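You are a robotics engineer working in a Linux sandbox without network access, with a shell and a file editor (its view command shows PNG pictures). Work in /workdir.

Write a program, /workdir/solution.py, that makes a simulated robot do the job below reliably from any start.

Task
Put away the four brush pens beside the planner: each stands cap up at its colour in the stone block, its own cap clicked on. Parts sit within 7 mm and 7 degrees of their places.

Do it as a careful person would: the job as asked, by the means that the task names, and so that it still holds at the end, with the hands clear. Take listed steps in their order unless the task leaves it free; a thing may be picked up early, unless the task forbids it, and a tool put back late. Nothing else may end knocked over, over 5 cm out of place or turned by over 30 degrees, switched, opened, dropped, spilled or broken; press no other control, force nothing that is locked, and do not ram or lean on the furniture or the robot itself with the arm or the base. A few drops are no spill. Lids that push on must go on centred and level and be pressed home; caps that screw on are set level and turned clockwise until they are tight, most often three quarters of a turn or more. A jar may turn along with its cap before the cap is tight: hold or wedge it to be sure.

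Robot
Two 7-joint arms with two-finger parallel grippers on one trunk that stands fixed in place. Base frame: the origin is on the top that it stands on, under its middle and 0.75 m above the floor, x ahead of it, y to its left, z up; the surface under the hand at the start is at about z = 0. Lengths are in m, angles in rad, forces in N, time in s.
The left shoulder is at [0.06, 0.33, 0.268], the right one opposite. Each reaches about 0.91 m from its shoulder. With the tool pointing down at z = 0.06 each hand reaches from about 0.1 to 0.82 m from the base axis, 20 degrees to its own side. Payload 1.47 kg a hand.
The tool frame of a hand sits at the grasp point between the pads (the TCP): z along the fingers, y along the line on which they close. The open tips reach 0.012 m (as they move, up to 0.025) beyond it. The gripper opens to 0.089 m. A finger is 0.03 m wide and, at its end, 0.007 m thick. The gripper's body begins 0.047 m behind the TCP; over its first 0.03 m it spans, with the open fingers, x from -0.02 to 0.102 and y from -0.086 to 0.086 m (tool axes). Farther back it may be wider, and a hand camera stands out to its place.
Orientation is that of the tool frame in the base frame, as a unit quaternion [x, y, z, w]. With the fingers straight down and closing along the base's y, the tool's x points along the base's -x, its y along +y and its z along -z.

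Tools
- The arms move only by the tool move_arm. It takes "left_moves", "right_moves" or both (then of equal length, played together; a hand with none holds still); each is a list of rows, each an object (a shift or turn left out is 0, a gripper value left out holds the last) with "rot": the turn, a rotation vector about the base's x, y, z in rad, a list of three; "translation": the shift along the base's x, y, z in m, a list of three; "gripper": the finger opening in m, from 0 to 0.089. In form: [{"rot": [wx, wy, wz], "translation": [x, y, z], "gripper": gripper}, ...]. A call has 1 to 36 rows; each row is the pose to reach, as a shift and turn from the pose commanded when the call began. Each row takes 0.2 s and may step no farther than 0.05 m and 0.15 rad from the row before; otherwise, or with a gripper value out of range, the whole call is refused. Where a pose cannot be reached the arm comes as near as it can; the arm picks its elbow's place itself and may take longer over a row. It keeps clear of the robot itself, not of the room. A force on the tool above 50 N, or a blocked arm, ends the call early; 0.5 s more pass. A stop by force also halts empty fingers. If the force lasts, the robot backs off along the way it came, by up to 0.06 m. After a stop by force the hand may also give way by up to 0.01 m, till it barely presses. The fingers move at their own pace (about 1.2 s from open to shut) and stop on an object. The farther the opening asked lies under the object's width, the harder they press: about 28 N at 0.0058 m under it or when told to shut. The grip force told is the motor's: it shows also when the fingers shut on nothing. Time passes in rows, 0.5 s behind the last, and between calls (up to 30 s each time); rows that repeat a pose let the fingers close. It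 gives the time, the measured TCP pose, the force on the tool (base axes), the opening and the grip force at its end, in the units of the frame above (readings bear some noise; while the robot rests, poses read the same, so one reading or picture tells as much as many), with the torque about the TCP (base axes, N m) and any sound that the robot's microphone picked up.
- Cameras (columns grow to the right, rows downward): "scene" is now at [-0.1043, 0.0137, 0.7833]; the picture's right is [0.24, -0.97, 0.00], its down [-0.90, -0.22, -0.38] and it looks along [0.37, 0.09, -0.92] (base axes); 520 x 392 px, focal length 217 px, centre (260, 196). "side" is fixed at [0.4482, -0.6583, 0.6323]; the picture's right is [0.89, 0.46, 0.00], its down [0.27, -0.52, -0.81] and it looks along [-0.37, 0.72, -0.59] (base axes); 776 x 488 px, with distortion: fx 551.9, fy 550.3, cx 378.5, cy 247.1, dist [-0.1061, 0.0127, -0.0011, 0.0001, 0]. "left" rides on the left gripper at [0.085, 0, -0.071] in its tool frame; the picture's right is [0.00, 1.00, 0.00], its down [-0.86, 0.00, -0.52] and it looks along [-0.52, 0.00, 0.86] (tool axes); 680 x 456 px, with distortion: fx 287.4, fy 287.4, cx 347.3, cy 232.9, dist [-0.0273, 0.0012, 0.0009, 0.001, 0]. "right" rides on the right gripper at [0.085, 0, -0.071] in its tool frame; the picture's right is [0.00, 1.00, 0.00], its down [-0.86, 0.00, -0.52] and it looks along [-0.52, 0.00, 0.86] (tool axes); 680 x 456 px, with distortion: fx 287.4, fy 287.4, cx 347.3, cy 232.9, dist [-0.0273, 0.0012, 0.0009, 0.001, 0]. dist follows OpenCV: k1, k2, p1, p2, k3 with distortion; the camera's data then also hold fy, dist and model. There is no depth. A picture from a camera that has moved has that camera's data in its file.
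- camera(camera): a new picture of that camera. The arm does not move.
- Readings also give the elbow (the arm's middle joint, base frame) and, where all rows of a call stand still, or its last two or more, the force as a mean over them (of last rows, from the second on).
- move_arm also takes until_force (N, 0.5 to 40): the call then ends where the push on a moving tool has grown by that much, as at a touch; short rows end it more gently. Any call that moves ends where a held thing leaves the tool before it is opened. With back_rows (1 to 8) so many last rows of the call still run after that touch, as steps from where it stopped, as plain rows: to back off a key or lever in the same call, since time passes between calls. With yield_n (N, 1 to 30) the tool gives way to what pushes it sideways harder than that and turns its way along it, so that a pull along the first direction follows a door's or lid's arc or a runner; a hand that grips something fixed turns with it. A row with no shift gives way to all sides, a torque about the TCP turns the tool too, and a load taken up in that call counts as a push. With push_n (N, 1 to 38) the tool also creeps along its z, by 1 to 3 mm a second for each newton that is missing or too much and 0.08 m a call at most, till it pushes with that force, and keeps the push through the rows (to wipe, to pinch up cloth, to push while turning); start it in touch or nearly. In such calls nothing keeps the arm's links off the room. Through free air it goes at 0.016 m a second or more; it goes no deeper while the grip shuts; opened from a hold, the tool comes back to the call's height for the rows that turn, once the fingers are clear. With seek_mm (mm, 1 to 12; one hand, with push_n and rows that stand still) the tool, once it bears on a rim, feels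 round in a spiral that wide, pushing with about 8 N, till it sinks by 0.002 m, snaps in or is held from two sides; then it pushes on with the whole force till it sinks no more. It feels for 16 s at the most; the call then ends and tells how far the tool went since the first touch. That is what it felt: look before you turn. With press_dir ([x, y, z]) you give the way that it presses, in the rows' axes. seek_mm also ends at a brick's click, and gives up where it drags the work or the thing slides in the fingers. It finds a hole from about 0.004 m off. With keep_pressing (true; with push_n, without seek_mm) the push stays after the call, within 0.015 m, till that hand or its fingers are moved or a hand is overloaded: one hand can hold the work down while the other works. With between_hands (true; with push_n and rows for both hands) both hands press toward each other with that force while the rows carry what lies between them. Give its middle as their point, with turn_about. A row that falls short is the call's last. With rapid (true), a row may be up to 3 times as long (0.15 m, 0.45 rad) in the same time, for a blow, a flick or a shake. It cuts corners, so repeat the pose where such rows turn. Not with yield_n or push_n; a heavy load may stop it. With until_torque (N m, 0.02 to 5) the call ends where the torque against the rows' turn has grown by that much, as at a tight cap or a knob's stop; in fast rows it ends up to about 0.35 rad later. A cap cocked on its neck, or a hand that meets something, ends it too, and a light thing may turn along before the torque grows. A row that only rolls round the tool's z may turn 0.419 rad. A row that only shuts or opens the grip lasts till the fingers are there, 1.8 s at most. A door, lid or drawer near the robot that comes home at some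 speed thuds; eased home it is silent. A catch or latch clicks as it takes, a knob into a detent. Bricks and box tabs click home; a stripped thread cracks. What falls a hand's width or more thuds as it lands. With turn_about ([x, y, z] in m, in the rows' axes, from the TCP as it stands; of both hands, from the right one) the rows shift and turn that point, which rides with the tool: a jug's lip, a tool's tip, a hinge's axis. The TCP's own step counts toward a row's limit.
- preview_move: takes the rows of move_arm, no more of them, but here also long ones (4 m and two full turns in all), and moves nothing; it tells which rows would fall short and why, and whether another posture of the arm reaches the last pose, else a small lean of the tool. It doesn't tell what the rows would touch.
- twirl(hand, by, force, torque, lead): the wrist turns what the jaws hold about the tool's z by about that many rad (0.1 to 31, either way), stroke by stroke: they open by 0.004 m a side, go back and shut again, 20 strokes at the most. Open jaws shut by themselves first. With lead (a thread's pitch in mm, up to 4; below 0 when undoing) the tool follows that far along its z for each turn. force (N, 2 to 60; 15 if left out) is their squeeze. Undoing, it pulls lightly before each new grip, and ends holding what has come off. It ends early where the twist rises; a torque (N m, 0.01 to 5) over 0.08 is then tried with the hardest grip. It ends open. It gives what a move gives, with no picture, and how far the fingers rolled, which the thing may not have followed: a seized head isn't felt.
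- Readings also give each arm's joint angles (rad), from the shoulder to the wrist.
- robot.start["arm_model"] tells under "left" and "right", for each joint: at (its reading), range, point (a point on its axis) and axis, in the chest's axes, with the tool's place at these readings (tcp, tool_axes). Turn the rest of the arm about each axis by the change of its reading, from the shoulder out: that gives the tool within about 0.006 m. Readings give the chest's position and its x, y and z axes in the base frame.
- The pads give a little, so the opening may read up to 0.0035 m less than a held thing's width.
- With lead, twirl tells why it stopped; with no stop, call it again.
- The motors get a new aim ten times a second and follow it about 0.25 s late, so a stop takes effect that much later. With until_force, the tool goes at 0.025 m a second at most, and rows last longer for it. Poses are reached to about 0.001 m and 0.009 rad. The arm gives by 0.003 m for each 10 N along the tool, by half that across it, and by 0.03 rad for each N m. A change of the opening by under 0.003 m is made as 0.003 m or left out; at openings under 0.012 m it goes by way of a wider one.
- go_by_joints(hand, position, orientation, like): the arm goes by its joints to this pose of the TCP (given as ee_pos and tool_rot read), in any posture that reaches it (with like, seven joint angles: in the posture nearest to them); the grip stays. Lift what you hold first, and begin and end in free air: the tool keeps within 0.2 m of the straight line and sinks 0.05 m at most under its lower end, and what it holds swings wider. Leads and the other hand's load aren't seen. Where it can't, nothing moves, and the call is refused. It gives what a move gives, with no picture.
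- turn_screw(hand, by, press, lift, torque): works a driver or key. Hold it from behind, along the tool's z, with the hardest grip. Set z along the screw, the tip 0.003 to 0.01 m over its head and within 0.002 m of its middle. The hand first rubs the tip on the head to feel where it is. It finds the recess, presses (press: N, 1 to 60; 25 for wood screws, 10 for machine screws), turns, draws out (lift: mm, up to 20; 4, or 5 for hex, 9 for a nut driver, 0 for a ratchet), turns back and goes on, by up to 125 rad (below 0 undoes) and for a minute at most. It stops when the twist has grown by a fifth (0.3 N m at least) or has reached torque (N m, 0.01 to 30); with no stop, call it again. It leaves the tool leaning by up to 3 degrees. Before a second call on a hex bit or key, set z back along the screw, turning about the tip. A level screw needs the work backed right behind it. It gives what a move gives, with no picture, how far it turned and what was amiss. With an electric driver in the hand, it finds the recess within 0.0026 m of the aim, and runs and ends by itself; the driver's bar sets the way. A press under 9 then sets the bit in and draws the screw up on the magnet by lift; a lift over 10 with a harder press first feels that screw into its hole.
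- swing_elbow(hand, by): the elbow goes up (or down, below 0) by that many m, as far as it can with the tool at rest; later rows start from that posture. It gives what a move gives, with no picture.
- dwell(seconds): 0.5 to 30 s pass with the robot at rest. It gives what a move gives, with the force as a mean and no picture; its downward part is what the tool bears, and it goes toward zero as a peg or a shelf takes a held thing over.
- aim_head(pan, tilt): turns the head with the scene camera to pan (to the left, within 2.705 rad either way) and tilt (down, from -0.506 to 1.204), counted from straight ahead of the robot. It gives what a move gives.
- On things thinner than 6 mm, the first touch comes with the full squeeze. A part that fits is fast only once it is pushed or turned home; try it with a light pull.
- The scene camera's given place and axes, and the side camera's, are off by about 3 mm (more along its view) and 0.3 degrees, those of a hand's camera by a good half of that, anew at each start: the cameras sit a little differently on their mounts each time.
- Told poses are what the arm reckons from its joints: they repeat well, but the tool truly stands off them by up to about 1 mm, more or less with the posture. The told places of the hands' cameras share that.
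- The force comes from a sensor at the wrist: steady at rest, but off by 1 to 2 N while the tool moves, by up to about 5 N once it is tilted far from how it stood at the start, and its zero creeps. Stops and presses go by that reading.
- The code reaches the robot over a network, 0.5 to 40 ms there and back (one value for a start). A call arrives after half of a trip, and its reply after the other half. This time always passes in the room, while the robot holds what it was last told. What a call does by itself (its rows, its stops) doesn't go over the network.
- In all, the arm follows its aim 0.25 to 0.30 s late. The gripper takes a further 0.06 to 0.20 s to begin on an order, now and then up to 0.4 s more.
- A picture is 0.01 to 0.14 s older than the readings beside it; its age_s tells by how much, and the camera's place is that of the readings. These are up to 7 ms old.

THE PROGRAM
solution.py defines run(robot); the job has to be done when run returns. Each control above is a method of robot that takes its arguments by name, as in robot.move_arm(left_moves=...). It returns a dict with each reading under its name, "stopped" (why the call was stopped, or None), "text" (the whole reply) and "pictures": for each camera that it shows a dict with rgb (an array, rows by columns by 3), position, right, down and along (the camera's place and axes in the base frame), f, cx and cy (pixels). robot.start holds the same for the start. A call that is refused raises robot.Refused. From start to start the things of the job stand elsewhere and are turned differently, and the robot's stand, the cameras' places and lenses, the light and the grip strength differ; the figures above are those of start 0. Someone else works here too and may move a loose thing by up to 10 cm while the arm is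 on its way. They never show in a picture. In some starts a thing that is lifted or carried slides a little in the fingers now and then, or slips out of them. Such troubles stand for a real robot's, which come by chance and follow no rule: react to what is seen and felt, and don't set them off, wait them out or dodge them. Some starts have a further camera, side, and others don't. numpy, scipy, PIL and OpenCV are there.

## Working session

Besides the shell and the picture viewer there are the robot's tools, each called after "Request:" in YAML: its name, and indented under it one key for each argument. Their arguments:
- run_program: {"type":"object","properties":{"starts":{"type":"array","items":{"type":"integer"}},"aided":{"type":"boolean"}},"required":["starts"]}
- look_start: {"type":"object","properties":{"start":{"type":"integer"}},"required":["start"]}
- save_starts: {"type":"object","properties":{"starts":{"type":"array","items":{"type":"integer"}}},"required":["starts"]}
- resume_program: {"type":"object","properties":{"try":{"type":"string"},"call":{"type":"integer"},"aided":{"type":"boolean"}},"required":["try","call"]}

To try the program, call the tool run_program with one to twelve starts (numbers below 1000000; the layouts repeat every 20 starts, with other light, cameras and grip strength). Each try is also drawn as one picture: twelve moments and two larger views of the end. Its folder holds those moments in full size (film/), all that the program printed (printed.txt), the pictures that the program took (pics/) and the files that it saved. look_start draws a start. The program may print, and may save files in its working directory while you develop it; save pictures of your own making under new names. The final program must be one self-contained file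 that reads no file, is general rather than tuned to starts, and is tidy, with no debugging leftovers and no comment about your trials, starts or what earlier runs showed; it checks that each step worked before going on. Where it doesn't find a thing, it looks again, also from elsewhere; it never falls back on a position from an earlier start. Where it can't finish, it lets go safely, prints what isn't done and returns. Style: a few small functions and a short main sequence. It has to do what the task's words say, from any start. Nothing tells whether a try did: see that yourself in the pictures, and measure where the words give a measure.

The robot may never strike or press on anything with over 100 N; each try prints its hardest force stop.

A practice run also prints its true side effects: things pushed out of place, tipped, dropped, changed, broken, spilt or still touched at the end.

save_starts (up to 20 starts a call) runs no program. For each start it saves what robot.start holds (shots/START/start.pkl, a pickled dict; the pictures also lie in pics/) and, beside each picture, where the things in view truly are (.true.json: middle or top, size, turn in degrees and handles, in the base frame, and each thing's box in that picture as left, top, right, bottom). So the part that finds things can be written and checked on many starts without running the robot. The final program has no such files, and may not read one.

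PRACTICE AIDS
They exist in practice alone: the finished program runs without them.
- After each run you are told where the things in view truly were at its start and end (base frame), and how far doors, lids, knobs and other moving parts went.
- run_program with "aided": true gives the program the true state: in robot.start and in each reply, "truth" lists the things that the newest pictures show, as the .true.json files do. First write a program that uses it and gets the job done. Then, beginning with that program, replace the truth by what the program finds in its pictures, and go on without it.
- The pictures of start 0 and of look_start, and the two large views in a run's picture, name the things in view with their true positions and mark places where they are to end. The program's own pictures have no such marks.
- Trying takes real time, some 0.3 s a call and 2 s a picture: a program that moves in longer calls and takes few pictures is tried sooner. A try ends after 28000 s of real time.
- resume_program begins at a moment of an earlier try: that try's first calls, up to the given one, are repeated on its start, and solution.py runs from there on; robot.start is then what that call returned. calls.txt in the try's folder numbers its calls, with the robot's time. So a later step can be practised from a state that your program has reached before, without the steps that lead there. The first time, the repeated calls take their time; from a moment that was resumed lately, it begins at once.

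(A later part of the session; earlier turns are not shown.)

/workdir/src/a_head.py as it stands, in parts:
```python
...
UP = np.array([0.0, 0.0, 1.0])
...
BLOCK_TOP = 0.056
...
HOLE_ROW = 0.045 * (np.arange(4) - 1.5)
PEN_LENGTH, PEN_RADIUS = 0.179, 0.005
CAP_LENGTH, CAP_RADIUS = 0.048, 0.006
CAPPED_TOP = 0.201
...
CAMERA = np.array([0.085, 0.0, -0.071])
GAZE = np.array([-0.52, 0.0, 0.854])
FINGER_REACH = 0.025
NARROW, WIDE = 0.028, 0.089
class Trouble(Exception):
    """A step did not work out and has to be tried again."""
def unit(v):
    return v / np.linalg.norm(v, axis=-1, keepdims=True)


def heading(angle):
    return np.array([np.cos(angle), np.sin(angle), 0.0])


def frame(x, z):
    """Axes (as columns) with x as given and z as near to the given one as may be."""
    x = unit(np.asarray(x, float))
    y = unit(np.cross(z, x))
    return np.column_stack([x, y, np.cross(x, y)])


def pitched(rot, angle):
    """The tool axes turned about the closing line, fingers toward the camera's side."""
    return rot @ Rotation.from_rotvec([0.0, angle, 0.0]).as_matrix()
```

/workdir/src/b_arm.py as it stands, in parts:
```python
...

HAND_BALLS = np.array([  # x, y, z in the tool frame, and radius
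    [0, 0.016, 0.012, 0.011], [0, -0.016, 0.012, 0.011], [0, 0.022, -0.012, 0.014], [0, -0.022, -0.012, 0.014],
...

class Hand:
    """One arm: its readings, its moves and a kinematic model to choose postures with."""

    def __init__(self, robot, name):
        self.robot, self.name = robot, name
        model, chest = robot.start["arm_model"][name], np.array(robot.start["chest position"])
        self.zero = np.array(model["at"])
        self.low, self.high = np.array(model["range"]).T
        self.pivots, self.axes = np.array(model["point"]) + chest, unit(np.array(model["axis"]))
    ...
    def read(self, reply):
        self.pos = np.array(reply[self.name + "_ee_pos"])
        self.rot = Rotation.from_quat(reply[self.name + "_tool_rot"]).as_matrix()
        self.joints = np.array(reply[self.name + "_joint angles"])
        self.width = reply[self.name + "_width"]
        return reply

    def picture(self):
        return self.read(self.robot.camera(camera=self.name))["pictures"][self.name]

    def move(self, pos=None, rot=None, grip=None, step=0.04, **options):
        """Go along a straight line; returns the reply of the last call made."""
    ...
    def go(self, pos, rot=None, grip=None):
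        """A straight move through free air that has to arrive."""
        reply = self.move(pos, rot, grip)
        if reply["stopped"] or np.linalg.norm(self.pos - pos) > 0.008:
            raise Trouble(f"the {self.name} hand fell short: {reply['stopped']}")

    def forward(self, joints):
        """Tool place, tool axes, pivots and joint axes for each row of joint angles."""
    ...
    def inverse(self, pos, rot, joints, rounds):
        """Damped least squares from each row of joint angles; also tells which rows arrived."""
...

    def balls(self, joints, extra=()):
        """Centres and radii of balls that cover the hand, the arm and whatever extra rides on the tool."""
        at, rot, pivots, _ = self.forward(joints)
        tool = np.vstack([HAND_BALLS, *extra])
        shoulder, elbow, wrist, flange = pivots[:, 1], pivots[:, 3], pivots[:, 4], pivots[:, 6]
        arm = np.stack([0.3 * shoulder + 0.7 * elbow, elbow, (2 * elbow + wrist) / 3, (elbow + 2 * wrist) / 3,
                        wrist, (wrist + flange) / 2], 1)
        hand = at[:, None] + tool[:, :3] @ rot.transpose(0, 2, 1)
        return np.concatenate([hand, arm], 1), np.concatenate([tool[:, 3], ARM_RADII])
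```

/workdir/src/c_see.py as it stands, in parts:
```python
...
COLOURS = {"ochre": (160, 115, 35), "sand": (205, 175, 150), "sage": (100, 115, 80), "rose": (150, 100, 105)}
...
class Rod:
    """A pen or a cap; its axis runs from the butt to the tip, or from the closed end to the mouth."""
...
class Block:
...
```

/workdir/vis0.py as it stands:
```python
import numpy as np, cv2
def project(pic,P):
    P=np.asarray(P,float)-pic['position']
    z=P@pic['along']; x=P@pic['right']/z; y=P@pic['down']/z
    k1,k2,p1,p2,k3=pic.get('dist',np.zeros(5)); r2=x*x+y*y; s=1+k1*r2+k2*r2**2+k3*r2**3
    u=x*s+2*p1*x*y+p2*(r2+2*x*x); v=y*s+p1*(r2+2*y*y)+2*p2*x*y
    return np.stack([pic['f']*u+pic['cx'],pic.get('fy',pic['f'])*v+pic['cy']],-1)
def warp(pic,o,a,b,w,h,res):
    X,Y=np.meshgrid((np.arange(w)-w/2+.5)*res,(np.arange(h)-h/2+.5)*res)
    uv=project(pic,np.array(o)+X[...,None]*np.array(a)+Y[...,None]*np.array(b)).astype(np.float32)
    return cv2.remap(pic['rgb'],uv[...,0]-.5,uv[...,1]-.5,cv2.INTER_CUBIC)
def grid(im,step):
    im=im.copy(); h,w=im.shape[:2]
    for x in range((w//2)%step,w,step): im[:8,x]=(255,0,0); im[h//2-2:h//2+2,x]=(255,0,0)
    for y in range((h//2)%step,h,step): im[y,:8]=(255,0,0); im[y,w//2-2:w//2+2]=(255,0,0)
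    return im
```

```bash
cd /workdir; python3 - <<'EOF'
s=open('src/b_arm.py').read()
a=s.index('HAND_BALLS'); b=s.index('class Hand')
s=s[:a]+s[b:]
a=s.index('    def balls')
s=s[:a]+'''    def clearance(self, joints, posts, opening, held=0.0):
        """The least gap between the arm, as a string of balls, and the upright posts, for each row of angles."""
        at, rot, pivots, _ = self.forward(joints)
        y = opening / 2
        half = np.array([[0.009, y + 0.002, 0.017, 0.008], [-0.009, y + 0.002, 0.017, 0.008],
                         [0, y + 0.004, -0.005, 0.013], [0, y + 0.015, -0.028, 0.012],
                         [0, y / 2 + 0.036, -0.05, 0.016], [0, 0.028, -0.075, 0.035], [held, 0, 0.02, 0.007]])
        tool = np.vstack([half, half * [-1, -1, 1, 1],
                          [[0.087, 0, -0.075, 0.028], [0, 0, -0.12, 0.05], [0, 0, -0.17, 0.045], [0, 0, -0.235, 0.05]]])
        shoulder, elbow, wrist, flange = pivots[:, 1], pivots[:, 3], pivots[:, 4], pivots[:, 6]
        arm = np.stack([0.3 * shoulder + 0.7 * elbow, elbow, (2 * elbow + wrist) / 3, (elbow + 2 * wrist) / 3,
                        wrist, (wrist + flange) / 2], 1)
        balls = np.concatenate([at[:, None] + tool[:, :3] @ rot.transpose(0, 2, 1), arm], 1)
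        radii = np.concatenate([tool[:, 3], [0.07, 0.08, 0.06, 0.055, 0.055, 0.045]])
        beside = np.linalg.norm(balls[:, :, None, :2] - posts[:, :2], axis=-1) - posts[:, 2]
        gaps = np.hypot(np.maximum(beside, 0), np.maximum(balls[..., 2:] - posts[:, 3], 0)).min(-1)
        return (np.minimum(gaps, np.where(radii > 0.02, balls[..., 2], 1)) - radii).min(1)

    def plan(self, paths, posts, held=0.0):
        """Rate paths, each a list of (place, axes, opening). Gives the best rating (above 0 is feasible),
        that path's index, and the joint angles in which to begin it."""
        tries, chance = 16, np.random.default_rng(0)
        places, rots, openings = (np.repeat([[pose[k] for pose in path] for path in paths], tries, 0) for k in range(3))
        joints = chance.uniform([-0.7, -0.5, -0.9, 1.2, -1.2, 0.7, -2.8], [0.7, 0.8, 0.9, 2.8, 1.2, 2.0, 2.8],
                                (len(places), 7))
        wrists = places[:, -1] - 0.24 * rots[:, -1, :, 2] - self.base
        joints[:, 0] += self.axes[0, 2] * np.arctan2(wrists[:, 1], wrists[:, 0])
        rating = np.ones(len(joints))
        for k in reversed(range(places.shape[1])):
            last = k == places.shape[1] - 1
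            joints, arrived = self.inverse(places[:, k], rots[:, k], joints, 40 if last else 12)
            spare = np.minimum(np.minimum(joints - self.low, self.high - joints).min(1), joints[:, 5] - 0.05)
            gap = self.clearance(joints, posts, openings[0, k], held)
            rating = np.minimum.reduce([rating, np.where(arrived, 1, -1), (spare - 0.03) / 0.3, (gap - 0.003) / 0.04])
            if last:
                slouch = np.abs(joints[:, 2]) + np.abs(joints[:, 4]) / 2
        rating = np.where(rating > 0, rating / (1 + 0.3 * slouch), rating)
        return rating.max(), rating.argmax() // tries, joints[rating.argmax()]

    def travel(self, goal, posts, held=0.0):
        """Swing by the joints into a posture, leaning the arm back midway if that clears the posts better."""
        blend = np.linspace(0, 1, 12)[1:-1, None]

        def gap(via):
            line = np.vstack([self.joints + blend * (via - self.joints), via, via + blend * (goal - via)])
            return min(self.clearance(line, posts, self.width, held).min(), 0.04)

        vias = [(self.joints + goal) / 2 - [0, lean, 0, bend, 0, 0, 0] for lean in (0, 0.2, 0.4) for bend in (0, 0.3)]
        best = int(np.argmax([gap(via) for via in vias]))
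        if gap(vias[best]) < 0.005:
            raise Trouble(f"no clear way for the {self.name} arm")
        for posture in [vias[best], goal] if best else [goal]:
            self.swing(posture)

    def swing(self, goal, splits=2):
        pos, rot, _, _ = self.forward(goal[None])
        try:
            reply = self.read(self.robot.go_by_joints(
                hand=self.name, position=pos[0].tolist(), like=goal.tolist(),
                orientation=Rotation.from_matrix(rot[0]).as_quat().tolist()))
        except self.robot.Refused as refusal:
            if not splits:
                raise Trouble(f"the {self.name} arm cannot swing there: {refusal}")
            self.swing((self.joints + goal) / 2, splits - 1)
            return self.swing(goal, splits - 1)
        if reply["stopped"]:
            raise Trouble(f"the {self.name} arm was stopped: {reply['stopped']}")


'''
open('src/b_arm.py','w').write(s)
EOF
cat > src/d_paths.py <<'EOF'
# ---------------------------------------------------------------- paths

FIXED_POSTS = [[0, 0, 0.055, 0.14], [-0.03, 0, 0.035, 0.9], [1.58, 0, 1.0, 0.16]]  # x, y, radius, top


def posts_of(block):
    side = np.cross(block.row, UP)
    centre = block.middle + 0.007 * side
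    posts = [[*(centre + s * block.row)[:2], 0.036, BLOCK_TOP] for s in np.linspace(-0.06, 0.06, 5)]
    return posts + [[*(centre + s * block.row + t * side)[:2], 0.012, BLOCK_TOP]
                    for s in (-0.083, 0.083) for t in (-0.026, 0.026)]


def facing(target, rot, distance):
    """The tool's place at which its camera sees the target a little above the fingers."""
    return target - rot @ (CAMERA + distance * unit(GAZE + [0.12, 0, 0.07]))


def grasp_pose(rod, lean, shift):
    """Tool place and axes to take a rod by the fingers' ends, the camera toward its tip or mouth."""
    rot = pitched(frame(rod.axis, -UP), lean)
    radius = PEN_RADIUS if rod.kind == "pen" else CAP_RADIUS
    depth = FINGER_REACH - (radius - 0.0007) / np.cos(lean) + 0.015 * abs(np.tan(lean))
    return rod.middle + shift * rod.axis - depth * rot[:, 2], rot


def grasp_path(hand, rod, lean, shift, aside):
    """Entry, on the way, side look, look, halfway down, grasp."""
    pos, rot = grasp_pose(rod, lean, shift)
    look = pos + 0.085 * UP
    out = (look - hand.base) * [1, 1, 0]
    entry = hand.base + unit(out) * np.clip(np.linalg.norm(out), 0.24, 0.6) + 0.28 * UP
    return [(entry, rot, WIDE), ((entry + look) / 2, rot, WIDE), (look + aside * rot[:, 1], rot, WIDE),
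            (look, rot, WIDE), ((look + pos) / 2, rot, NARROW), (pos, rot, NARROW)]


def pen_path(block, hole, angle):
    """Look at the block, on the way, ready, backed off, above the hole, in the hole."""
    rot = frame(UP, heading(angle))
    tilted = pitched(rot, -np.pi / 4)
    look = facing(block.middle, tilted, 0.33)
    above = hole + 0.1 * UP - 0.021 * rot[:, 2]
    ready = above + 0.06 * UP - 0.04 * rot[:, 2]
    return [(look, tilted, 0.01), ((look + ready) / 2, pitched(rot, -np.pi / 8), 0.01), (ready, rot, 0.02),
            (above - 0.02 * UP - 0.025 * rot[:, 2], rot, 0.02), (above, rot, 0.02), (above - 0.04 * UP, rot, 0.02)]


def cap_path(block, hole, angle):
    """Look at the block, on the way, the two looks at the pen, above the tip, pressed home."""
    rot = frame(-UP, heading(angle))
    tilted = pitched(rot, np.pi / 2)
    look = facing(block.middle, tilted, 0.33)
    home = hole + 0.125 * UP - 0.02 * rot[:, 2]
    ready = home + 0.035 * UP - 0.045 * rot[:, 2]
    return [(look, tilted, 0.013), ((look + ready) / 2, pitched(rot, np.pi / 4), 0.013),
            (ready - 0.02 * rot[:, 1], rot, 0.013), (ready + 0.02 * rot[:, 1], rot, 0.013),
            (home + 0.05 * UP, rot, 0.022), (home, rot, 0.022)]


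EOF
cat > devlib.py <<'EOF'
import pickle,json,glob,time
import numpy as np
np.set_printoptions(precision=4,suppress=True,linewidth=200)
class FakeRobot:
    def __init__(s,n): s.start=pickle.load(open(f'shots/{n}/start.pkl','rb'))
def start_truth(n):
    T={}
    for f in glob.glob(f'shots/{n}/pics/*.true.json'):
        for t in json.load(open(f))['things']: T[t['name']]=t
    return T
def true_world(T):
    b=T['stone pen block']; y=np.radians(b['yaw']); row=heading(y); mid=np.array(b['centre'])-0.007*np.cross(row,UP); mid[2]=BLOCK_TOP
    block=Block(mid,row,{c:mid+x*row for c,x in zip(COLOURS,HOLE_ROW)}); rods=[]
    for c in COLOURS:
        for kind,n in [('pen',c+' brush pen'),('cap',c+' pen cap')]:
            if n not in T: continue
            t=T[n]; ax=heading(np.radians(t['yaw']+90)); m=np.array(t['centre'])
            if kind=='pen':
                if ax@(np.array(T['sage pen cap']['centre'])+[.1,0,0]-m)<0: ax=-ax
                el=np.radians(abs(90-t['tilt'])); ax=ax*np.cos(el)+UP*np.sin(el)
            rods.append(Rod(kind,m,ax,c))
    return block,rods
EOF
cat > t.py <<'EOF'
exec(''.join(open(f).read() for f in ['src/a_head.py','src/b_arm.py','src/c_see.py','src/d_paths.py','devlib.py']))
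for s in range(20):
    r=FakeRobot(s); H=[Hand(r,n) for n in ('left','right')]; block,rods=true_world(start_truth(s))
    fixed=FIXED_POSTS+[[*h.base[:2],0.06,0.3] for h in H]+posts_of(block)
    pens={c:[*h[:2],0.007,CAPPED_TOP] for c,h in block.holes.items()}
    order=sorted(COLOURS,key=lambda c:min(np.linalg.norm(x.middle-block.middle) for x in rods if x.colour==c))
    out=[];st=[];t=time.time()
    for c in order:
        for rod in [x for x in rods if x.colour==c]:
            res=[]
            for h in H:
                posts=np.array(fixed+[pens[k] for k in st]+([pens[c]] if rod.kind=='cap' else []))
                g=[h.plan([grasp_path(h,rod,lean,0,a) for a in (-.04,.04)],posts)[0] for lean in (0,-0.2)]
                angs=np.radians(np.arange(90,300,10)); path=pen_path if rod.kind=='pen' else cap_path
                p=h.plan([path(block,block.holes[c],a) for a in angs],np.array(fixed+[pens[k] for k in st]),0.08 if rod.kind=='pen' else .025)
                res.append(f"{h.name[0]}:{max(g[0],0):.1f}/{max(g[1],0):.1f},{max(p[0],0):.1f}@{np.degrees(angs[p[1]]):.0f}")
            out.append(f"{c[:3]}{rod.kind[0]} "+' '.join(res))
        st.append(c)
    print(s,'%.0fs'%(time.time()-t),' | '.join(out))
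EOF
python3 t.py
```

```text
0 4s sanp l:0.1/0.5,0.0@160 r:0.0/1.0,0.0@110 | sanc l:0.3/0.4,0.7@190 r:0.0/0.2,0.8@200 | rosp l:1.0/0.9,0.0@150 r:1.0/1.0,0.0@150 | rosc l:0.0/0.0,0.7@200 r:0.2/0.7,0.8@250 | ochp l:0.0/0.2,0.0@170 r:1.0/1.0,0.0@100 | ochc l:0.0/0.0,0.4@170 r:1.0/1.0,0.6@130 | sagp l:1.0/1.0,0.0@150 r:0.9/1.0,0.0@150 | sagc l:1.0/0.9,0.3@200 r:0.5/0.4,0.3@200
1 4s sanp l:0.5/1.0,0.0@170 r:1.0/1.0,0.0@100 | sanc l:0.6/0.8,0.7@210 r:0.0/0.4,0.8@210 | rosp l:1.0/1.0,0.0@170 r:1.0/0.9,0.0@160 | rosc l:0.0/0.2,0.7@210 r:1.0/1.0,0.8@260 | sagp l:1.0/1.0,0.0@170 r:1.0/1.0,0.0@120 | sagc l:1.0/0.9,0.3@210 r:0.3/0.0,0.3@210 | ochp l:0.3/0.9,0.0@180 r:1.0/1.0,0.0@90 | ochc l:0.5/0.8,0.3@190 r:1.0/1.0,0.6@130
2 4s sanp l:0.5/1.0,0.0@170 r:1.0/1.0,0.0@100 | sanc l:1.0/1.0,0.7@190 r:0.0/0.4,0.8@200 | rosp l:1.0/1.0,0.0@160 r:1.0/0.9,0.0@150 | rosc l:0.0/0.2,0.7@190 r:1.0/1.0,0.8@250 | sagp l:0.8/0.8,0.0@160 r:0.9/1.0,0.0@110 | sagc l:1.0/0.9,0.3@200 r:0.4/0.5,0.3@200 | ochp l:0.3/0.8,0.0@180 r:1.0/1.0,0.0@90 | ochc l:0.3/0.7,0.4@180 r:1.0/1.0,0.6@110
3 4s sanp l:0.1/0.5,0.0@180 r:1.0/1.0,0.0@90 | sanc l:0.6/0.7,0.7@210 r:0.0/0.4,0.8@210 | rosp l:0.8/0.9,0.0@170 r:0.8/0.9,0.0@160 | rosc l:0.2/0.6,0.7@200 r:1.0/1.0,0.8@260 | ochp l:0.4/0.9,0.0@190 r:1.0/1.0,0.0@90 | ochc l:0.6/0.9,0.3@190 r:1.0/0.9,0.6@130 | sagp l:0.9/1.0,0.0@170 r:0.9/1.0,0.0@160 | sagc l:1.0/0.9,0.3@210 r:0.0/0.0,0.3@210
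4 4s sanp l:0.8/1.0,0.0@190 r:1.0/1.0,0.0@90 | sanc l:0.0/0.0,0.8@200 r:0.0/0.4,1.0@210 | rosp l:1.0/1.0,0.0@200 r:1.0/0.9,0.0@90 | rosc l:0.4/0.8,0.8@200 r:1.0/0.9,1.0@190 | sagp l:1.0/1.0,0.0@190 r:0.9/1.0,0.0@140 | sagc l:1.0/0.9,0.3@190 r:0.0/0.1,0.3@190 | ochp l:0.6/1.0,0.0@190 r:1.0/1.0,0.0@150 | ochc l:1.0/1.0,0.5@260 r:1.0/1.0,0.7@270
5 4s rosp l:1.0/1.0,0.0@180 r:1.0/0.9,0.0@90 | rosc l:0.0/0.3,0.8@210 r:1.0/1.0,1.0@210 | sanp l:0.5/1.0,0.0@170 r:1.0/1.0,0.0@140 | sanc l:0.7/0.9,0.8@210 r:0.0/0.4,1.0@210 | sagp l:1.0/1.0,0.0@170 r:1.0/1.0,0.0@100 | sagc l:1.0/0.7,0.3@190 r:0.0/0.0,0.3@190 | ochp l:0.3/0.8,0.0@170 r:1.0/1.0,0.0@140 | ochc l:0.3/0.6,0.5@250 r:1.0/1.0,0.7@260
6 4s rosp l:0.7/0.9,0.0@190 r:0.7/0.9,0.0@90 | rosc l:0.0/0.3,0.8@200 r:1.0/1.0,0.9@170 | sanp l:0.5/1.0,0.0@180 r:1.0/1.0,0.0@130 | sanc l:0.0/0.0,0.6@210 r:0.0/0.3,0.9@160 | sagp l:0.9/1.0,0.0@180 r:0.9/1.0,0.0@120 | sagc l:1.0/0.8,0.3@180 r:0.1/0.0,0.3@170 | ochp l:0.3/0.8,0.0@180 r:1.0/1.0,0.0@130 | ochc l:0.3/0.6,0.5@250 r:1.0/1.0,0.7@260
7 4s rosp l:1.0/1.0,0.0@180 r:1.0/0.9,0.0@90 | rosc l:0.1/0.4,0.8@190 r:1.0/1.0,1.0@180 | sanp l:0.4/1.0,0.0@180 r:1.0/1.0,0.0@120 | sanc l:1.0/1.0,0.9@180 r:0.0/0.4,0.9@180 | ochp l:0.4/0.9,0.0@180 r:1.0/1.0,0.0@110 | ochc l:0.6/0.9,0.5@240 r:1.0/0.9,0.7@240 | sagp l:1.0/1.0,0.0@180 r:1.0/1.0,0.0@110 | sagc l:1.0/0.9,0.2@180 r:0.0/0.0,0.3@160
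8 4s rosp l:1.0/1.0,0.0@180 r:1.0/0.9,0.0@90 | rosc l:0.0/0.2,0.8@210 r:1.0/1.0,1.0@220 | sanp l:0.5/1.0,0.0@170 r:1.0/1.0,0.0@150 | sanc l:0.5/0.6,0.9@190 r:0.0/0.4,1.0@220 | sagp l:0.7/0.8,0.0@170 r:0.8/0.9,0.0@110 | sagc l:1.0/0.9,0.3@200 r:0.5/0.6,0.3@200 | ochp l:0.3/0.8,0.0@170 r:1.0/1.0,0.0@150 | ochc l:0.3/0.6,0.4@250 r:1.0/1.0,0.6@260
9 4s sanp l:0.6/1.0,0.0@150 r:0.0/0.0,0.0@110 | sanc l:0.7/0.9,0.9@160 r:0.3/0.7,0.9@190 | rosp l:1.0/0.9,0.0@160 r:1.0/1.0,0.0@100 | rosc l:0.0/0.0,0.9@170 r:0.8/1.0,0.9@180 | sagp l:0.9/1.0,0.0@150 r:0.9/1.0,0.0@120 | sagc l:1.0/0.9,0.3@170 r:0.4/0.3,0.3@170 | ochp l:0.2/0.7,0.0@140 r:0.0/0.0,0.0@130 | ochc l:0.0/0.1,0.6@250 r:1.0/1.0,0.4@200
10 5s sagp l:0.8/1.0,0.0@150 r:0.9/1.0,0.0@100 | sagc l:1.0/0.9,0.9@180 r:0.2/0.0,0.9@220 | rosp l:1.0/0.9,0.0@160 r:1.0/1.0,0.0@100 | rosc l:0.0/0.0,0.4@170 r:1.0/1.0,0.6@110 | ochp l:0.2/0.7,0.0@150 r:1.0/1.0,0.0@150 | ochc l:0.0/0.3,0.9@190 r:1.0/1.0,0.9@200 | sanp l:0.5/1.0,0.0@150 r:0.0/0.0,0.0@150 | sanc l:1.0/1.0,0.3@200 r:0.1/0.5,0.3@200
11 5s rosp l:1.0/1.0,0.0@180 r:1.0/0.9,0.0@90 | rosc l:0.0/0.3,0.9@180 r:1.0/1.0,0.9@180 | sanp l:0.5/1.0,0.0@170 r:1.0/1.0,0.0@130 | sanc l:0.8/1.0,0.9@170 r:0.0/0.4,0.9@190 | sagp l:0.9/1.0,0.0@170 r:0.9/1.0,0.0@120 | sagc l:1.0/0.9,0.3@170 r:0.1/0.0,0.3@180 | ochp l:0.3/0.8,0.0@170 r:1.0/1.0,0.0@130 | ochc l:0.3/0.6,0.5@250 r:1.0/1.0,0.7@250
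12 4s rosp l:1.0/0.9,0.0@160 r:1.0/1.0,0.0@100 | rosc l:0.0/0.1,0.9@170 r:1.0/1.0,0.9@190 | sagp l:0.8/1.0,0.0@160 r:0.9/1.0,0.0@120 | sagc l:0.8/0.3,0.4@210 r:0.2/0.0,0.5@220 | ochp l:0.1/0.5,0.0@150 r:1.0/1.0,0.0@130 | ochc l:0.0/0.3,0.9@230 r:1.0/0.9,0.7@160 | sanp l:0.5/1.0,0.0@150 r:0.0/0.0,0.0@130 | sanc l:1.0/1.0,0.3@170 r:0.1/0.5,0.3@170
13 4s sagp l:0.9/1.0,0.0@160 r:0.9/1.0,0.0@100 | sagc l:1.0/0.6,0.9@180 r:0.0/0.0,0.9@210 | rosp l:1.0/0.9,0.0@170 r:1.0/1.0,0.0@100 | rosc l:0.0/0.0,0.4@170 r:0.7/0.9,0.6@110 | ochp l:0.0/0.3,0.0@150 r:1.0/1.0,0.0@150 | ochc l:0.1/0.3,0.9@190 r:1.0/0.9,0.9@220 | sanp l:0.1/0.6,0.0@150 r:1.0/1.0,0.0@150 | sanc l:0.7/1.0,0.3@200 r:0.0/0.0,0.3@200
14 4s rosp l:1.0/0.9,0.0@190 r:1.0/0.9,0.0@90 | rosc l:0.0/0.1,0.7@210 r:1.0/1.0,0.9@160 | sanp l:0.5/1.0,0.0@180 r:0.0/0.0,0.0@140 | sanc l:0.0/0.0,0.8@210 r:0.0/0.0,0.9@210 | sagp l:0.9/1.0,0.0@180 r:0.9/1.0,0.0@140 | sagc l:1.0/0.7,0.3@190 r:0.1/0.0,0.3@190 | ochp l:0.2/0.7,0.0@180 r:1.0/1.0,0.0@140 | ochc l:0.1/0.4,0.5@250 r:1.0/1.0,0.7@260
15 4s sanp l:0.2/0.7,0.0@170 r:1.0/1.0,0.0@100 | sanc l:0.3/0.6,0.7@190 r:0.1/0.5,0.8@190 | rosp l:1.0/1.0,0.0@160 r:1.0/0.9,0.0@140 | rosc l:0.0/0.3,0.7@180 r:1.0/1.0,1.0@250 | sagp l:0.6/0.7,0.0@160 r:0.7/0.9,0.0@140 | sagc l:1.0/0.9,0.3@190 r:0.8/0.8,0.3@190 | ochp l:0.3/0.8,0.0@180 r:1.0/1.0,0.0@90 | ochc l:0.3/0.6,0.3@180 r:1.0/1.0,0.6@110
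16 5s sanp l:0.5/1.0,0.0@180 r:1.0/1.0,0.0@90 | sanc l:0.1/0.1,0.6@260 r:0.0/0.1,0.8@110 | rosp l:0.7/0.9,0.0@220 r:0.7/0.9,0.0@120 | rosc l:0.0/0.2,0.6@250 r:1.0/1.0,0.8@260 | sagp l:0.8/1.0,0.0@210 r:0.9/1.0,0.0@100 | sagc l:1.0/0.9,0.2@260 r:0.2/0.1,0.3@260 | ochp l:0.3/0.8,0.0@190 r:1.0/1.0,0.0@90 | ochc l:0.3/0.6,0.5@210 r:1.0/1.0,0.6@160
17 5s rosp l:1.0/1.0,0.0@180 r:1.0/0.9,0.0@90 | rosc l:0.0/0.2,0.9@180 r:1.0/1.0,0.9@180 | sanp l:0.5/1.0,0.0@170 r:1.0/1.0,0.0@120 | sanc l:0.7/1.0,0.8@170 r:0.0/0.4,0.9@160 | sagp l:1.0/1.0,0.0@170 r:1.0/1.0,0.0@110 | sagc l:1.0/0.6,0.1@180 r:0.0/0.0,0.3@160 | ochp l:0.3/0.8,0.0@170 r:1.0/1.0,0.0@120 | ochc l:0.3/0.6,0.6@230 r:1.0/1.0,0.7@240
18 4s rosp l:1.0/1.0,0.0@190 r:1.0/0.9,0.0@90 | rosc l:0.0/0.2,0.6@200 r:1.0/1.0,0.9@150 | sanp l:0.5/1.0,0.0@180 r:1.0/1.0,0.0@130 | sanc l:0.3/0.3,0.6@210 r:0.0/0.4,0.7@160 | sagp l:0.8/0.8,0.0@180 r:0.9/1.0,0.0@120 | sagc l:0.8/0.2,0.3@180 r:0.1/0.2,0.3@170 | ochp l:0.3/0.8,0.0@180 r:1.0/1.0,0.0@130 | ochc l:0.3/0.6,0.5@250 r:1.0/1.0,0.7@250
19 4s sanp l:0.1/0.6,0.0@160 r:1.0/1.0,0.0@110 | sanc l:0.9/1.0,0.9@160 r:0.0/0.0,0.9@180 | rosp l:1.0/0.9,0.0@170 r:0.6/1.0,0.0@120 | rosc l:0.0/0.0,0.8@180 r:0.8/1.0,0.9@170 | sagp l:0.9/1.0,0.0@170 r:0.9/1.0,0.0@110 | sagc l:1.0/0.9,0.3@170 r:0.0/0.0,0.3@170 | ochp l:0.0/0.3,0.0@160 r:1.0/1.0,0.0@120 | ochc l:0.1/0.3,0.5@240 r:1.0/0.9,0.7@250
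```

```bash
cd /workdir; cat > exp.py <<'EOF'
import pickle
def run(robot):
    np.set_printoptions(precision=4,suppress=True,linewidth=200)
    L,R=Hand(robot,'left'),Hand(robot,'right'); posts=np.array(FIXED_POSTS,float); pics={}
    rot=frame([0,1,0],-UP); p=np.array([.42,.08,.25])
    L.travel(L.plan([[(p,rot,.02)]],posts)[2],posts); L.go(p,rot,0.02)
    r=pitched(frame(UP,[0,1,0]),0.3); q=p+0.02*UP-r@(CAMERA+0.22*GAZE)
    sc,_,j=R.plan([[(q,r,.089)]],posts); print(sc,j); R.travel(j,posts)
    for w in (0.02,0.03):
        L.move(grip=w); pics[str(w)]=R.picture(); pics[str(w)]['tool']=(L.pos,L.rot)
    pickle.dump(pics,open('pics.pkl','wb'))
    R.go(np.array([.42,-.35,.35]))
    p=np.array([.27,.03,.04]); L.go(p+.1*UP); L.go(p)
    for w in (0.03,0.02,0.013):
        L.go(p,grip=w); L.move(grip=w); L.go(p-.011*UP)
        o=L.move(p-.025*UP,step=0.001,until_force=2); print(w,L.width,L.pos,o['left_wrist_force'],o['time'],o['stopped'] and o['stopped'][:30])
    print(o['text'][-500:],list(o))
EOF
cat src/a_head.py src/b_arm.py src/c_see.py src/d_paths.py exp.py > solution.py
```

```text
(no output)
```

Request:
run_program:
  starts: [16]
  aided: true

```text
start 16: the program crashed; ended at 11 s after 5 calls; force stops 0; side effects: none; picture: runs/006_start16/film.png
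truly, at the start (base frame, m): stone pen block middle [0.193, -0.187, 0.028], turned 174.0 degrees; ochre brush pen middle [0.287, 0.274, 0.005], turned -93.0 degrees; sand brush pen middle [0.324, 0.31, 0.005], turned -114.0 degrees; sage brush pen middle [0.451, -0.079, 0.017], turned 14.0 degrees; rose brush pen middle [0.367, -0.167, 0.005], turned 154.0 degrees; ochre pen cap middle [0.206, 0.145, 0.006], turned -90.0 degrees; sand pen cap middle [0.251, -0.285, 0.006], turned -90.0 degrees; sage pen cap middle [0.351, 0.072, 0.017], turned 151.0 degrees; rose pen cap middle [0.206, 0.22, 0.006], turned -90.0 degrees; left calendar page middle [0.407, 0.14, 0.012], its own corners [[0.289, 0.169, 0.014], [0.335, 0.039, 0.009], [0.528, 0.11, 0.009], [0.478, 0.239, 0.014]], 100% lying open; planner cover middle [0.406, 0.142, 0.007], turned to 177.9 degrees (shut 0.0, open 180.0); right calendar page middle [0.456, 0.009, 0.013], its own corners [[0.335, 0.039, 0.009], [0.385, -0.09, 0.014], [0.574, -0.02, 0.014], [0.528, 0.11, 0.009]], 100% lying open; review page middle [0.456, 0.009, 0.012], its own corners [[0.335, 0.039, 0.009], [0.385, -0.09, 0.014], [0.574, -0.02, 0.014], [0.528, 0.11, 0.009]], 100% lying open; binder clip lever middle [0.381, 0.205, 0.015], turned to 32.9 degrees (shut 0.0, open 67.0); planner middle [0.459, 0.005, 0.007], turned -70.0 degrees; bookmark ribbon middle [0.301, 0.034, 0.002], its own corners [[0.334, 0.04, 0.006], [0.331, 0.048, 0.006], [0.268, 0.028, 0.0], [0.271, 0.02, 0.0]], 100% lying open
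truly, at the end (base frame, m): stone pen block middle [0.193, -0.187, 0.028], turned 174.0 degrees; ochre brush pen middle [0.287, 0.274, 0.005], turned -93.0 degrees; sand brush pen middle [0.324, 0.31, 0.005], turned -114.0 degrees; sage brush pen middle [0.451, -0.079, 0.017], turned 14.0 degrees; rose brush pen middle [0.367, -0.167, 0.005], turned 154.0 degrees; ochre pen cap middle [0.206, 0.145, 0.006], turned -90.0 degrees; sand pen cap middle [0.251, -0.285, 0.006], turned -90.0 degrees; sage pen cap middle [0.351, 0.072, 0.017], turned 151.0 degrees; rose pen cap middle [0.206, 0.22, 0.006], turned -90.0 degrees; left calendar page middle [0.407, 0.14, 0.012], its own corners [[0.289, 0.169, 0.014], [0.335, 0.039, 0.009], [0.528, 0.11, 0.009], [0.478, 0.239, 0.014]], 100% lying open; right calendar page middle [0.456, 0.009, 0.013], its own corners [[0.335, 0.039, 0.009], [0.385, -0.09, 0.014], [0.574, -0.02, 0.014], [0.528, 0.11, 0.009]], 100% lying open; planner cover middle [0.406, 0.142, 0.007], turned to 177.9 degrees (shut 0.0, open 180.0); planner middle [0.459, 0.005, 0.007], turned -70.0 degrees; binder clip lever middle [0.499, -0.053, 0.015], turned to 31.4 degrees (shut 0.0, open 68.0); binder clip lever middle [0.381, 0.205, 0.015], turned to 32.9 degrees (shut 0.0, open 67.0); wire binder clip middle [0.503, -0.064, 0.002], turned -70.0 degrees
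truly, parts that move: planner cover turns from 0 (shut) to 180 (open) degrees: 177.9 at the start, 177.9 to 177.9 on the way, 177.9 at the end; binder clip lever turns from 0 (shut) to 67 (open) degrees: 32.9 at the start, 32.9 to 32.9 on the way, 32.9 at the end; binder clip lever turns from 0 (shut) to 68 (open) degrees: 31.4 at the start, 31.4 to 31.4 on the way, 31.4 at the end; binder clip lever turns from 0 (shut) to 67 (open) degrees: 32.9 at the start, 32.9 to 32.9 on the way, 32.9 at the end
0.7871890260859884 [ 0.109   0.2453 -0.0081  2.4836  1.7862  1.8066 -2.7186]
Traceback (most recent call last):
  File "solution.py", line 488, in run
    L.move(grip=w); pics[str(w)]=R.picture(); pics[str(w)]['tool']=(L.pos,L.rot)
                                 ~~~~~~~~~^^
  File "solution.py", line 76, in picture
    return self.read(self.robot.camera(camera=self.name))["pictures"][self.name]
           ~~~~~~~~~^^^^^^^^^^^^^^^^^^^^^^^^^^^^^^^^^^^^^
  File "solution.py", line 69, in read
    self.pos = np.array(reply[self.name + "_ee_pos"])
                        ~~~~~^^^^^^^^^^^^^^^^^^^^^^^
KeyError: 'right_ee_pos'
```

```bash
cd /workdir; sed -i 's/return self.read(self.robot.camera(camera=self.name))\["pictures"\]/return self.robot.camera(camera=self.name)["pictures"]/' src/b_arm.py; cat src/a_head.py src/b_arm.py src/c_see.py src/d_paths.py exp.py > solution.py
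```

```text
(no output)
```

Request:
run_program:
  starts: [16]

```text
start 16: the program ran to its end; ended at 30 s after 22 calls; force stops 0; side effects: ribbon is still touched; picture: runs/007_start16/film.png
truly, at the start (base frame, m): stone pen block middle [0.193, -0.187, 0.028], turned 174.0 degrees; ochre brush pen middle [0.287, 0.274, 0.005], turned -93.0 degrees; sand brush pen middle [0.324, 0.31, 0.005], turned -114.0 degrees; sage brush pen middle [0.451, -0.079, 0.017], turned 14.0 degrees; rose brush pen middle [0.367, -0.167, 0.005], turned 154.0 degrees; ochre pen cap middle [0.206, 0.145, 0.006], turned -90.0 degrees; sand pen cap middle [0.251, -0.285, 0.006], turned -90.0 degrees; sage pen cap middle [0.351, 0.072, 0.017], turned 151.0 degrees; rose pen cap middle [0.206, 0.22, 0.006], turned -90.0 degrees; left calendar page middle [0.407, 0.14, 0.012], its own corners [[0.289, 0.169, 0.014], [0.335, 0.039, 0.009], [0.528, 0.11, 0.009], [0.478, 0.239, 0.014]], 100% lying open; planner cover middle [0.406, 0.142, 0.007], turned to 177.9 degrees (shut 0.0, open 180.0); right calendar page middle [0.456, 0.009, 0.013], its own corners [[0.335, 0.039, 0.009], [0.385, -0.09, 0.014], [0.574, -0.02, 0.014], [0.528, 0.11, 0.009]], 100% lying open; review page middle [0.456, 0.009, 0.012], its own corners [[0.335, 0.039, 0.009], [0.385, -0.09, 0.014], [0.574, -0.02, 0.014], [0.528, 0.11, 0.009]], 100% lying open; binder clip lever middle [0.381, 0.205, 0.015], turned to 32.9 degrees (shut 0.0, open 67.0); planner middle [0.459, 0.005, 0.007], turned -70.0 degrees; bookmark ribbon middle [0.301, 0.034, 0.002], its own corners [[0.334, 0.04, 0.006], [0.331, 0.048, 0.006], [0.268, 0.028, 0.0], [0.271, 0.02, 0.0]], 100% lying open
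truly, at the end (base frame, m): stone pen block middle [0.193, -0.187, 0.028], turned 174.0 degrees; ochre brush pen middle [0.287, 0.274, 0.005], turned -93.0 degrees; sand brush pen middle [0.324, 0.31, 0.005], turned -114.0 degrees; sage brush pen middle [0.451, -0.079, 0.017], turned 14.0 degrees; rose brush pen middle [0.367, -0.167, 0.005], turned 154.0 degrees; ochre pen cap middle [0.206, 0.145, 0.006], turned -90.0 degrees; sand pen cap middle [0.251, -0.285, 0.006], turned -90.0 degrees; sage pen cap middle [0.351, 0.072, 0.017], turned 151.0 degrees; rose pen cap middle [0.206, 0.22, 0.006], turned -90.0 degrees; bookmark ribbon middle [0.302, 0.034, 0.001], its own corners [[0.334, 0.04, 0.006], [0.331, 0.048, 0.006], [0.269, 0.027, 0.0], [0.272, 0.019, 0.0]], 100% lying open; left calendar page middle [0.407, 0.14, 0.012], its own corners [[0.289, 0.169, 0.014], [0.335, 0.039, 0.009], [0.528, 0.11, 0.009], [0.478, 0.239, 0.014]], 100% lying open; planner cover middle [0.406, 0.142, 0.007], turned to 177.9 degrees (shut 0.0, open 180.0); right calendar page middle [0.456, 0.009, 0.013], its own corners [[0.335, 0.039, 0.009], [0.385, -0.09, 0.014], [0.574, -0.02, 0.014], [0.528, 0.11, 0.009]], 100% lying open; planner middle [0.459, 0.005, 0.007], turned -70.0 degrees; binder clip lever middle [0.381, 0.205, 0.015], turned to 32.8 degrees (shut 0.0, open 67.0); wire binder clip middle [0.378, 0.215, 0.002], turned 108.0 degrees
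truly, parts that move: planner cover turns from 0 (shut) to 180 (open) degrees: 177.9 at the start, 177.9 to 177.9 on the way, 177.9 at the end; binder clip lever turns from 0 (shut) to 67 (open) degrees: 32.9 at the start, 32.8 to 32.9 on the way, 32.8 at the end; binder clip lever turns from 0 (shut) to 68 (open) degrees: 31.4 at the start, 31.4 to 31.4 on the way, 31.4 at the end; binder clip lever turns from 0 (shut) to 67 (open) degrees: 32.9 at the start, 32.9 to 32.9 on the way, 32.9 at the end
0.7871890260859884 [ 0.109   0.2453 -0.0081  2.4836  1.7862  1.8066 -2.7186]
0.03 0.0297 [0.2702 0.0295 0.026 ] [0.1, -0.1, 0.4] 21.4 stopped in row 5 (left hand): 
0.02 0.0205 [0.2705 0.0296 0.0264] [0.0, 0.0, 0.7] 25.8 stopped in row 5 (left hand): 
0.013 0.0131 [0.2706 0.0293 0.0263] [0.2, -0.1, 0.6] 30.3 stopped in row 6 (left hand): 
: 0.0888
right_grip_force: 0.2
right_joint angles: [-0.356, 0.286, -0.394, 2.142, 1.243, 2.349, -2.468]
right_elbow: [0.174, -0.394, 0.5361]
left joints allow a turn about the tool's z of: [6.283, -0.524]
chest position: [0.0001, 0.0001, 0.268]
chest axes: [[1.0, 0.0, 0.0], [0.0, 1.0, 0.0], [0.0, 0.0, 1.0]]
head pan, tilt: [0.101, 1.136]
stopped in row 6 (left hand): the force on the tool changed by as much as was asked; the commanded pose now lies on the row's line, as far along as the tool got ['stopped', 'text', 'time', 'left_ee_pos', 'left_tool_rot', 'left_wrist_force', 'left_moment', 'left_width', 'left_grip_force', 'left_joint angles', 'left_elbow', 'right_ee_pos', 'right_tool_rot', 'right_wrist_force', 'right_moment', 'right_width', 'right_grip_force', 'right_joint angles', 'right_elbow', "left joints allow a turn about the tool's z of", 'chest position', 'chest axes', 'head pan, tilt', 'stopped in row 6 (left hand)', 'pictures']
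```

```bash
cd /workdir; python3 -c "
from vis0 import *
import pickle
P=pickle.load(open('runs/007_start16/pics.pkl','rb')); ims=[]
for k,p in P.items():
    pos,R=p['tool']; ims.append(grid(warp(p,pos-0.04*R[:,2],R[:,1],R[:,2],600,600,.00025),40))
cv2.imwrite('v/a.png',np.hstack(ims)[...,::-1])
"
```

```text
(no output)
```

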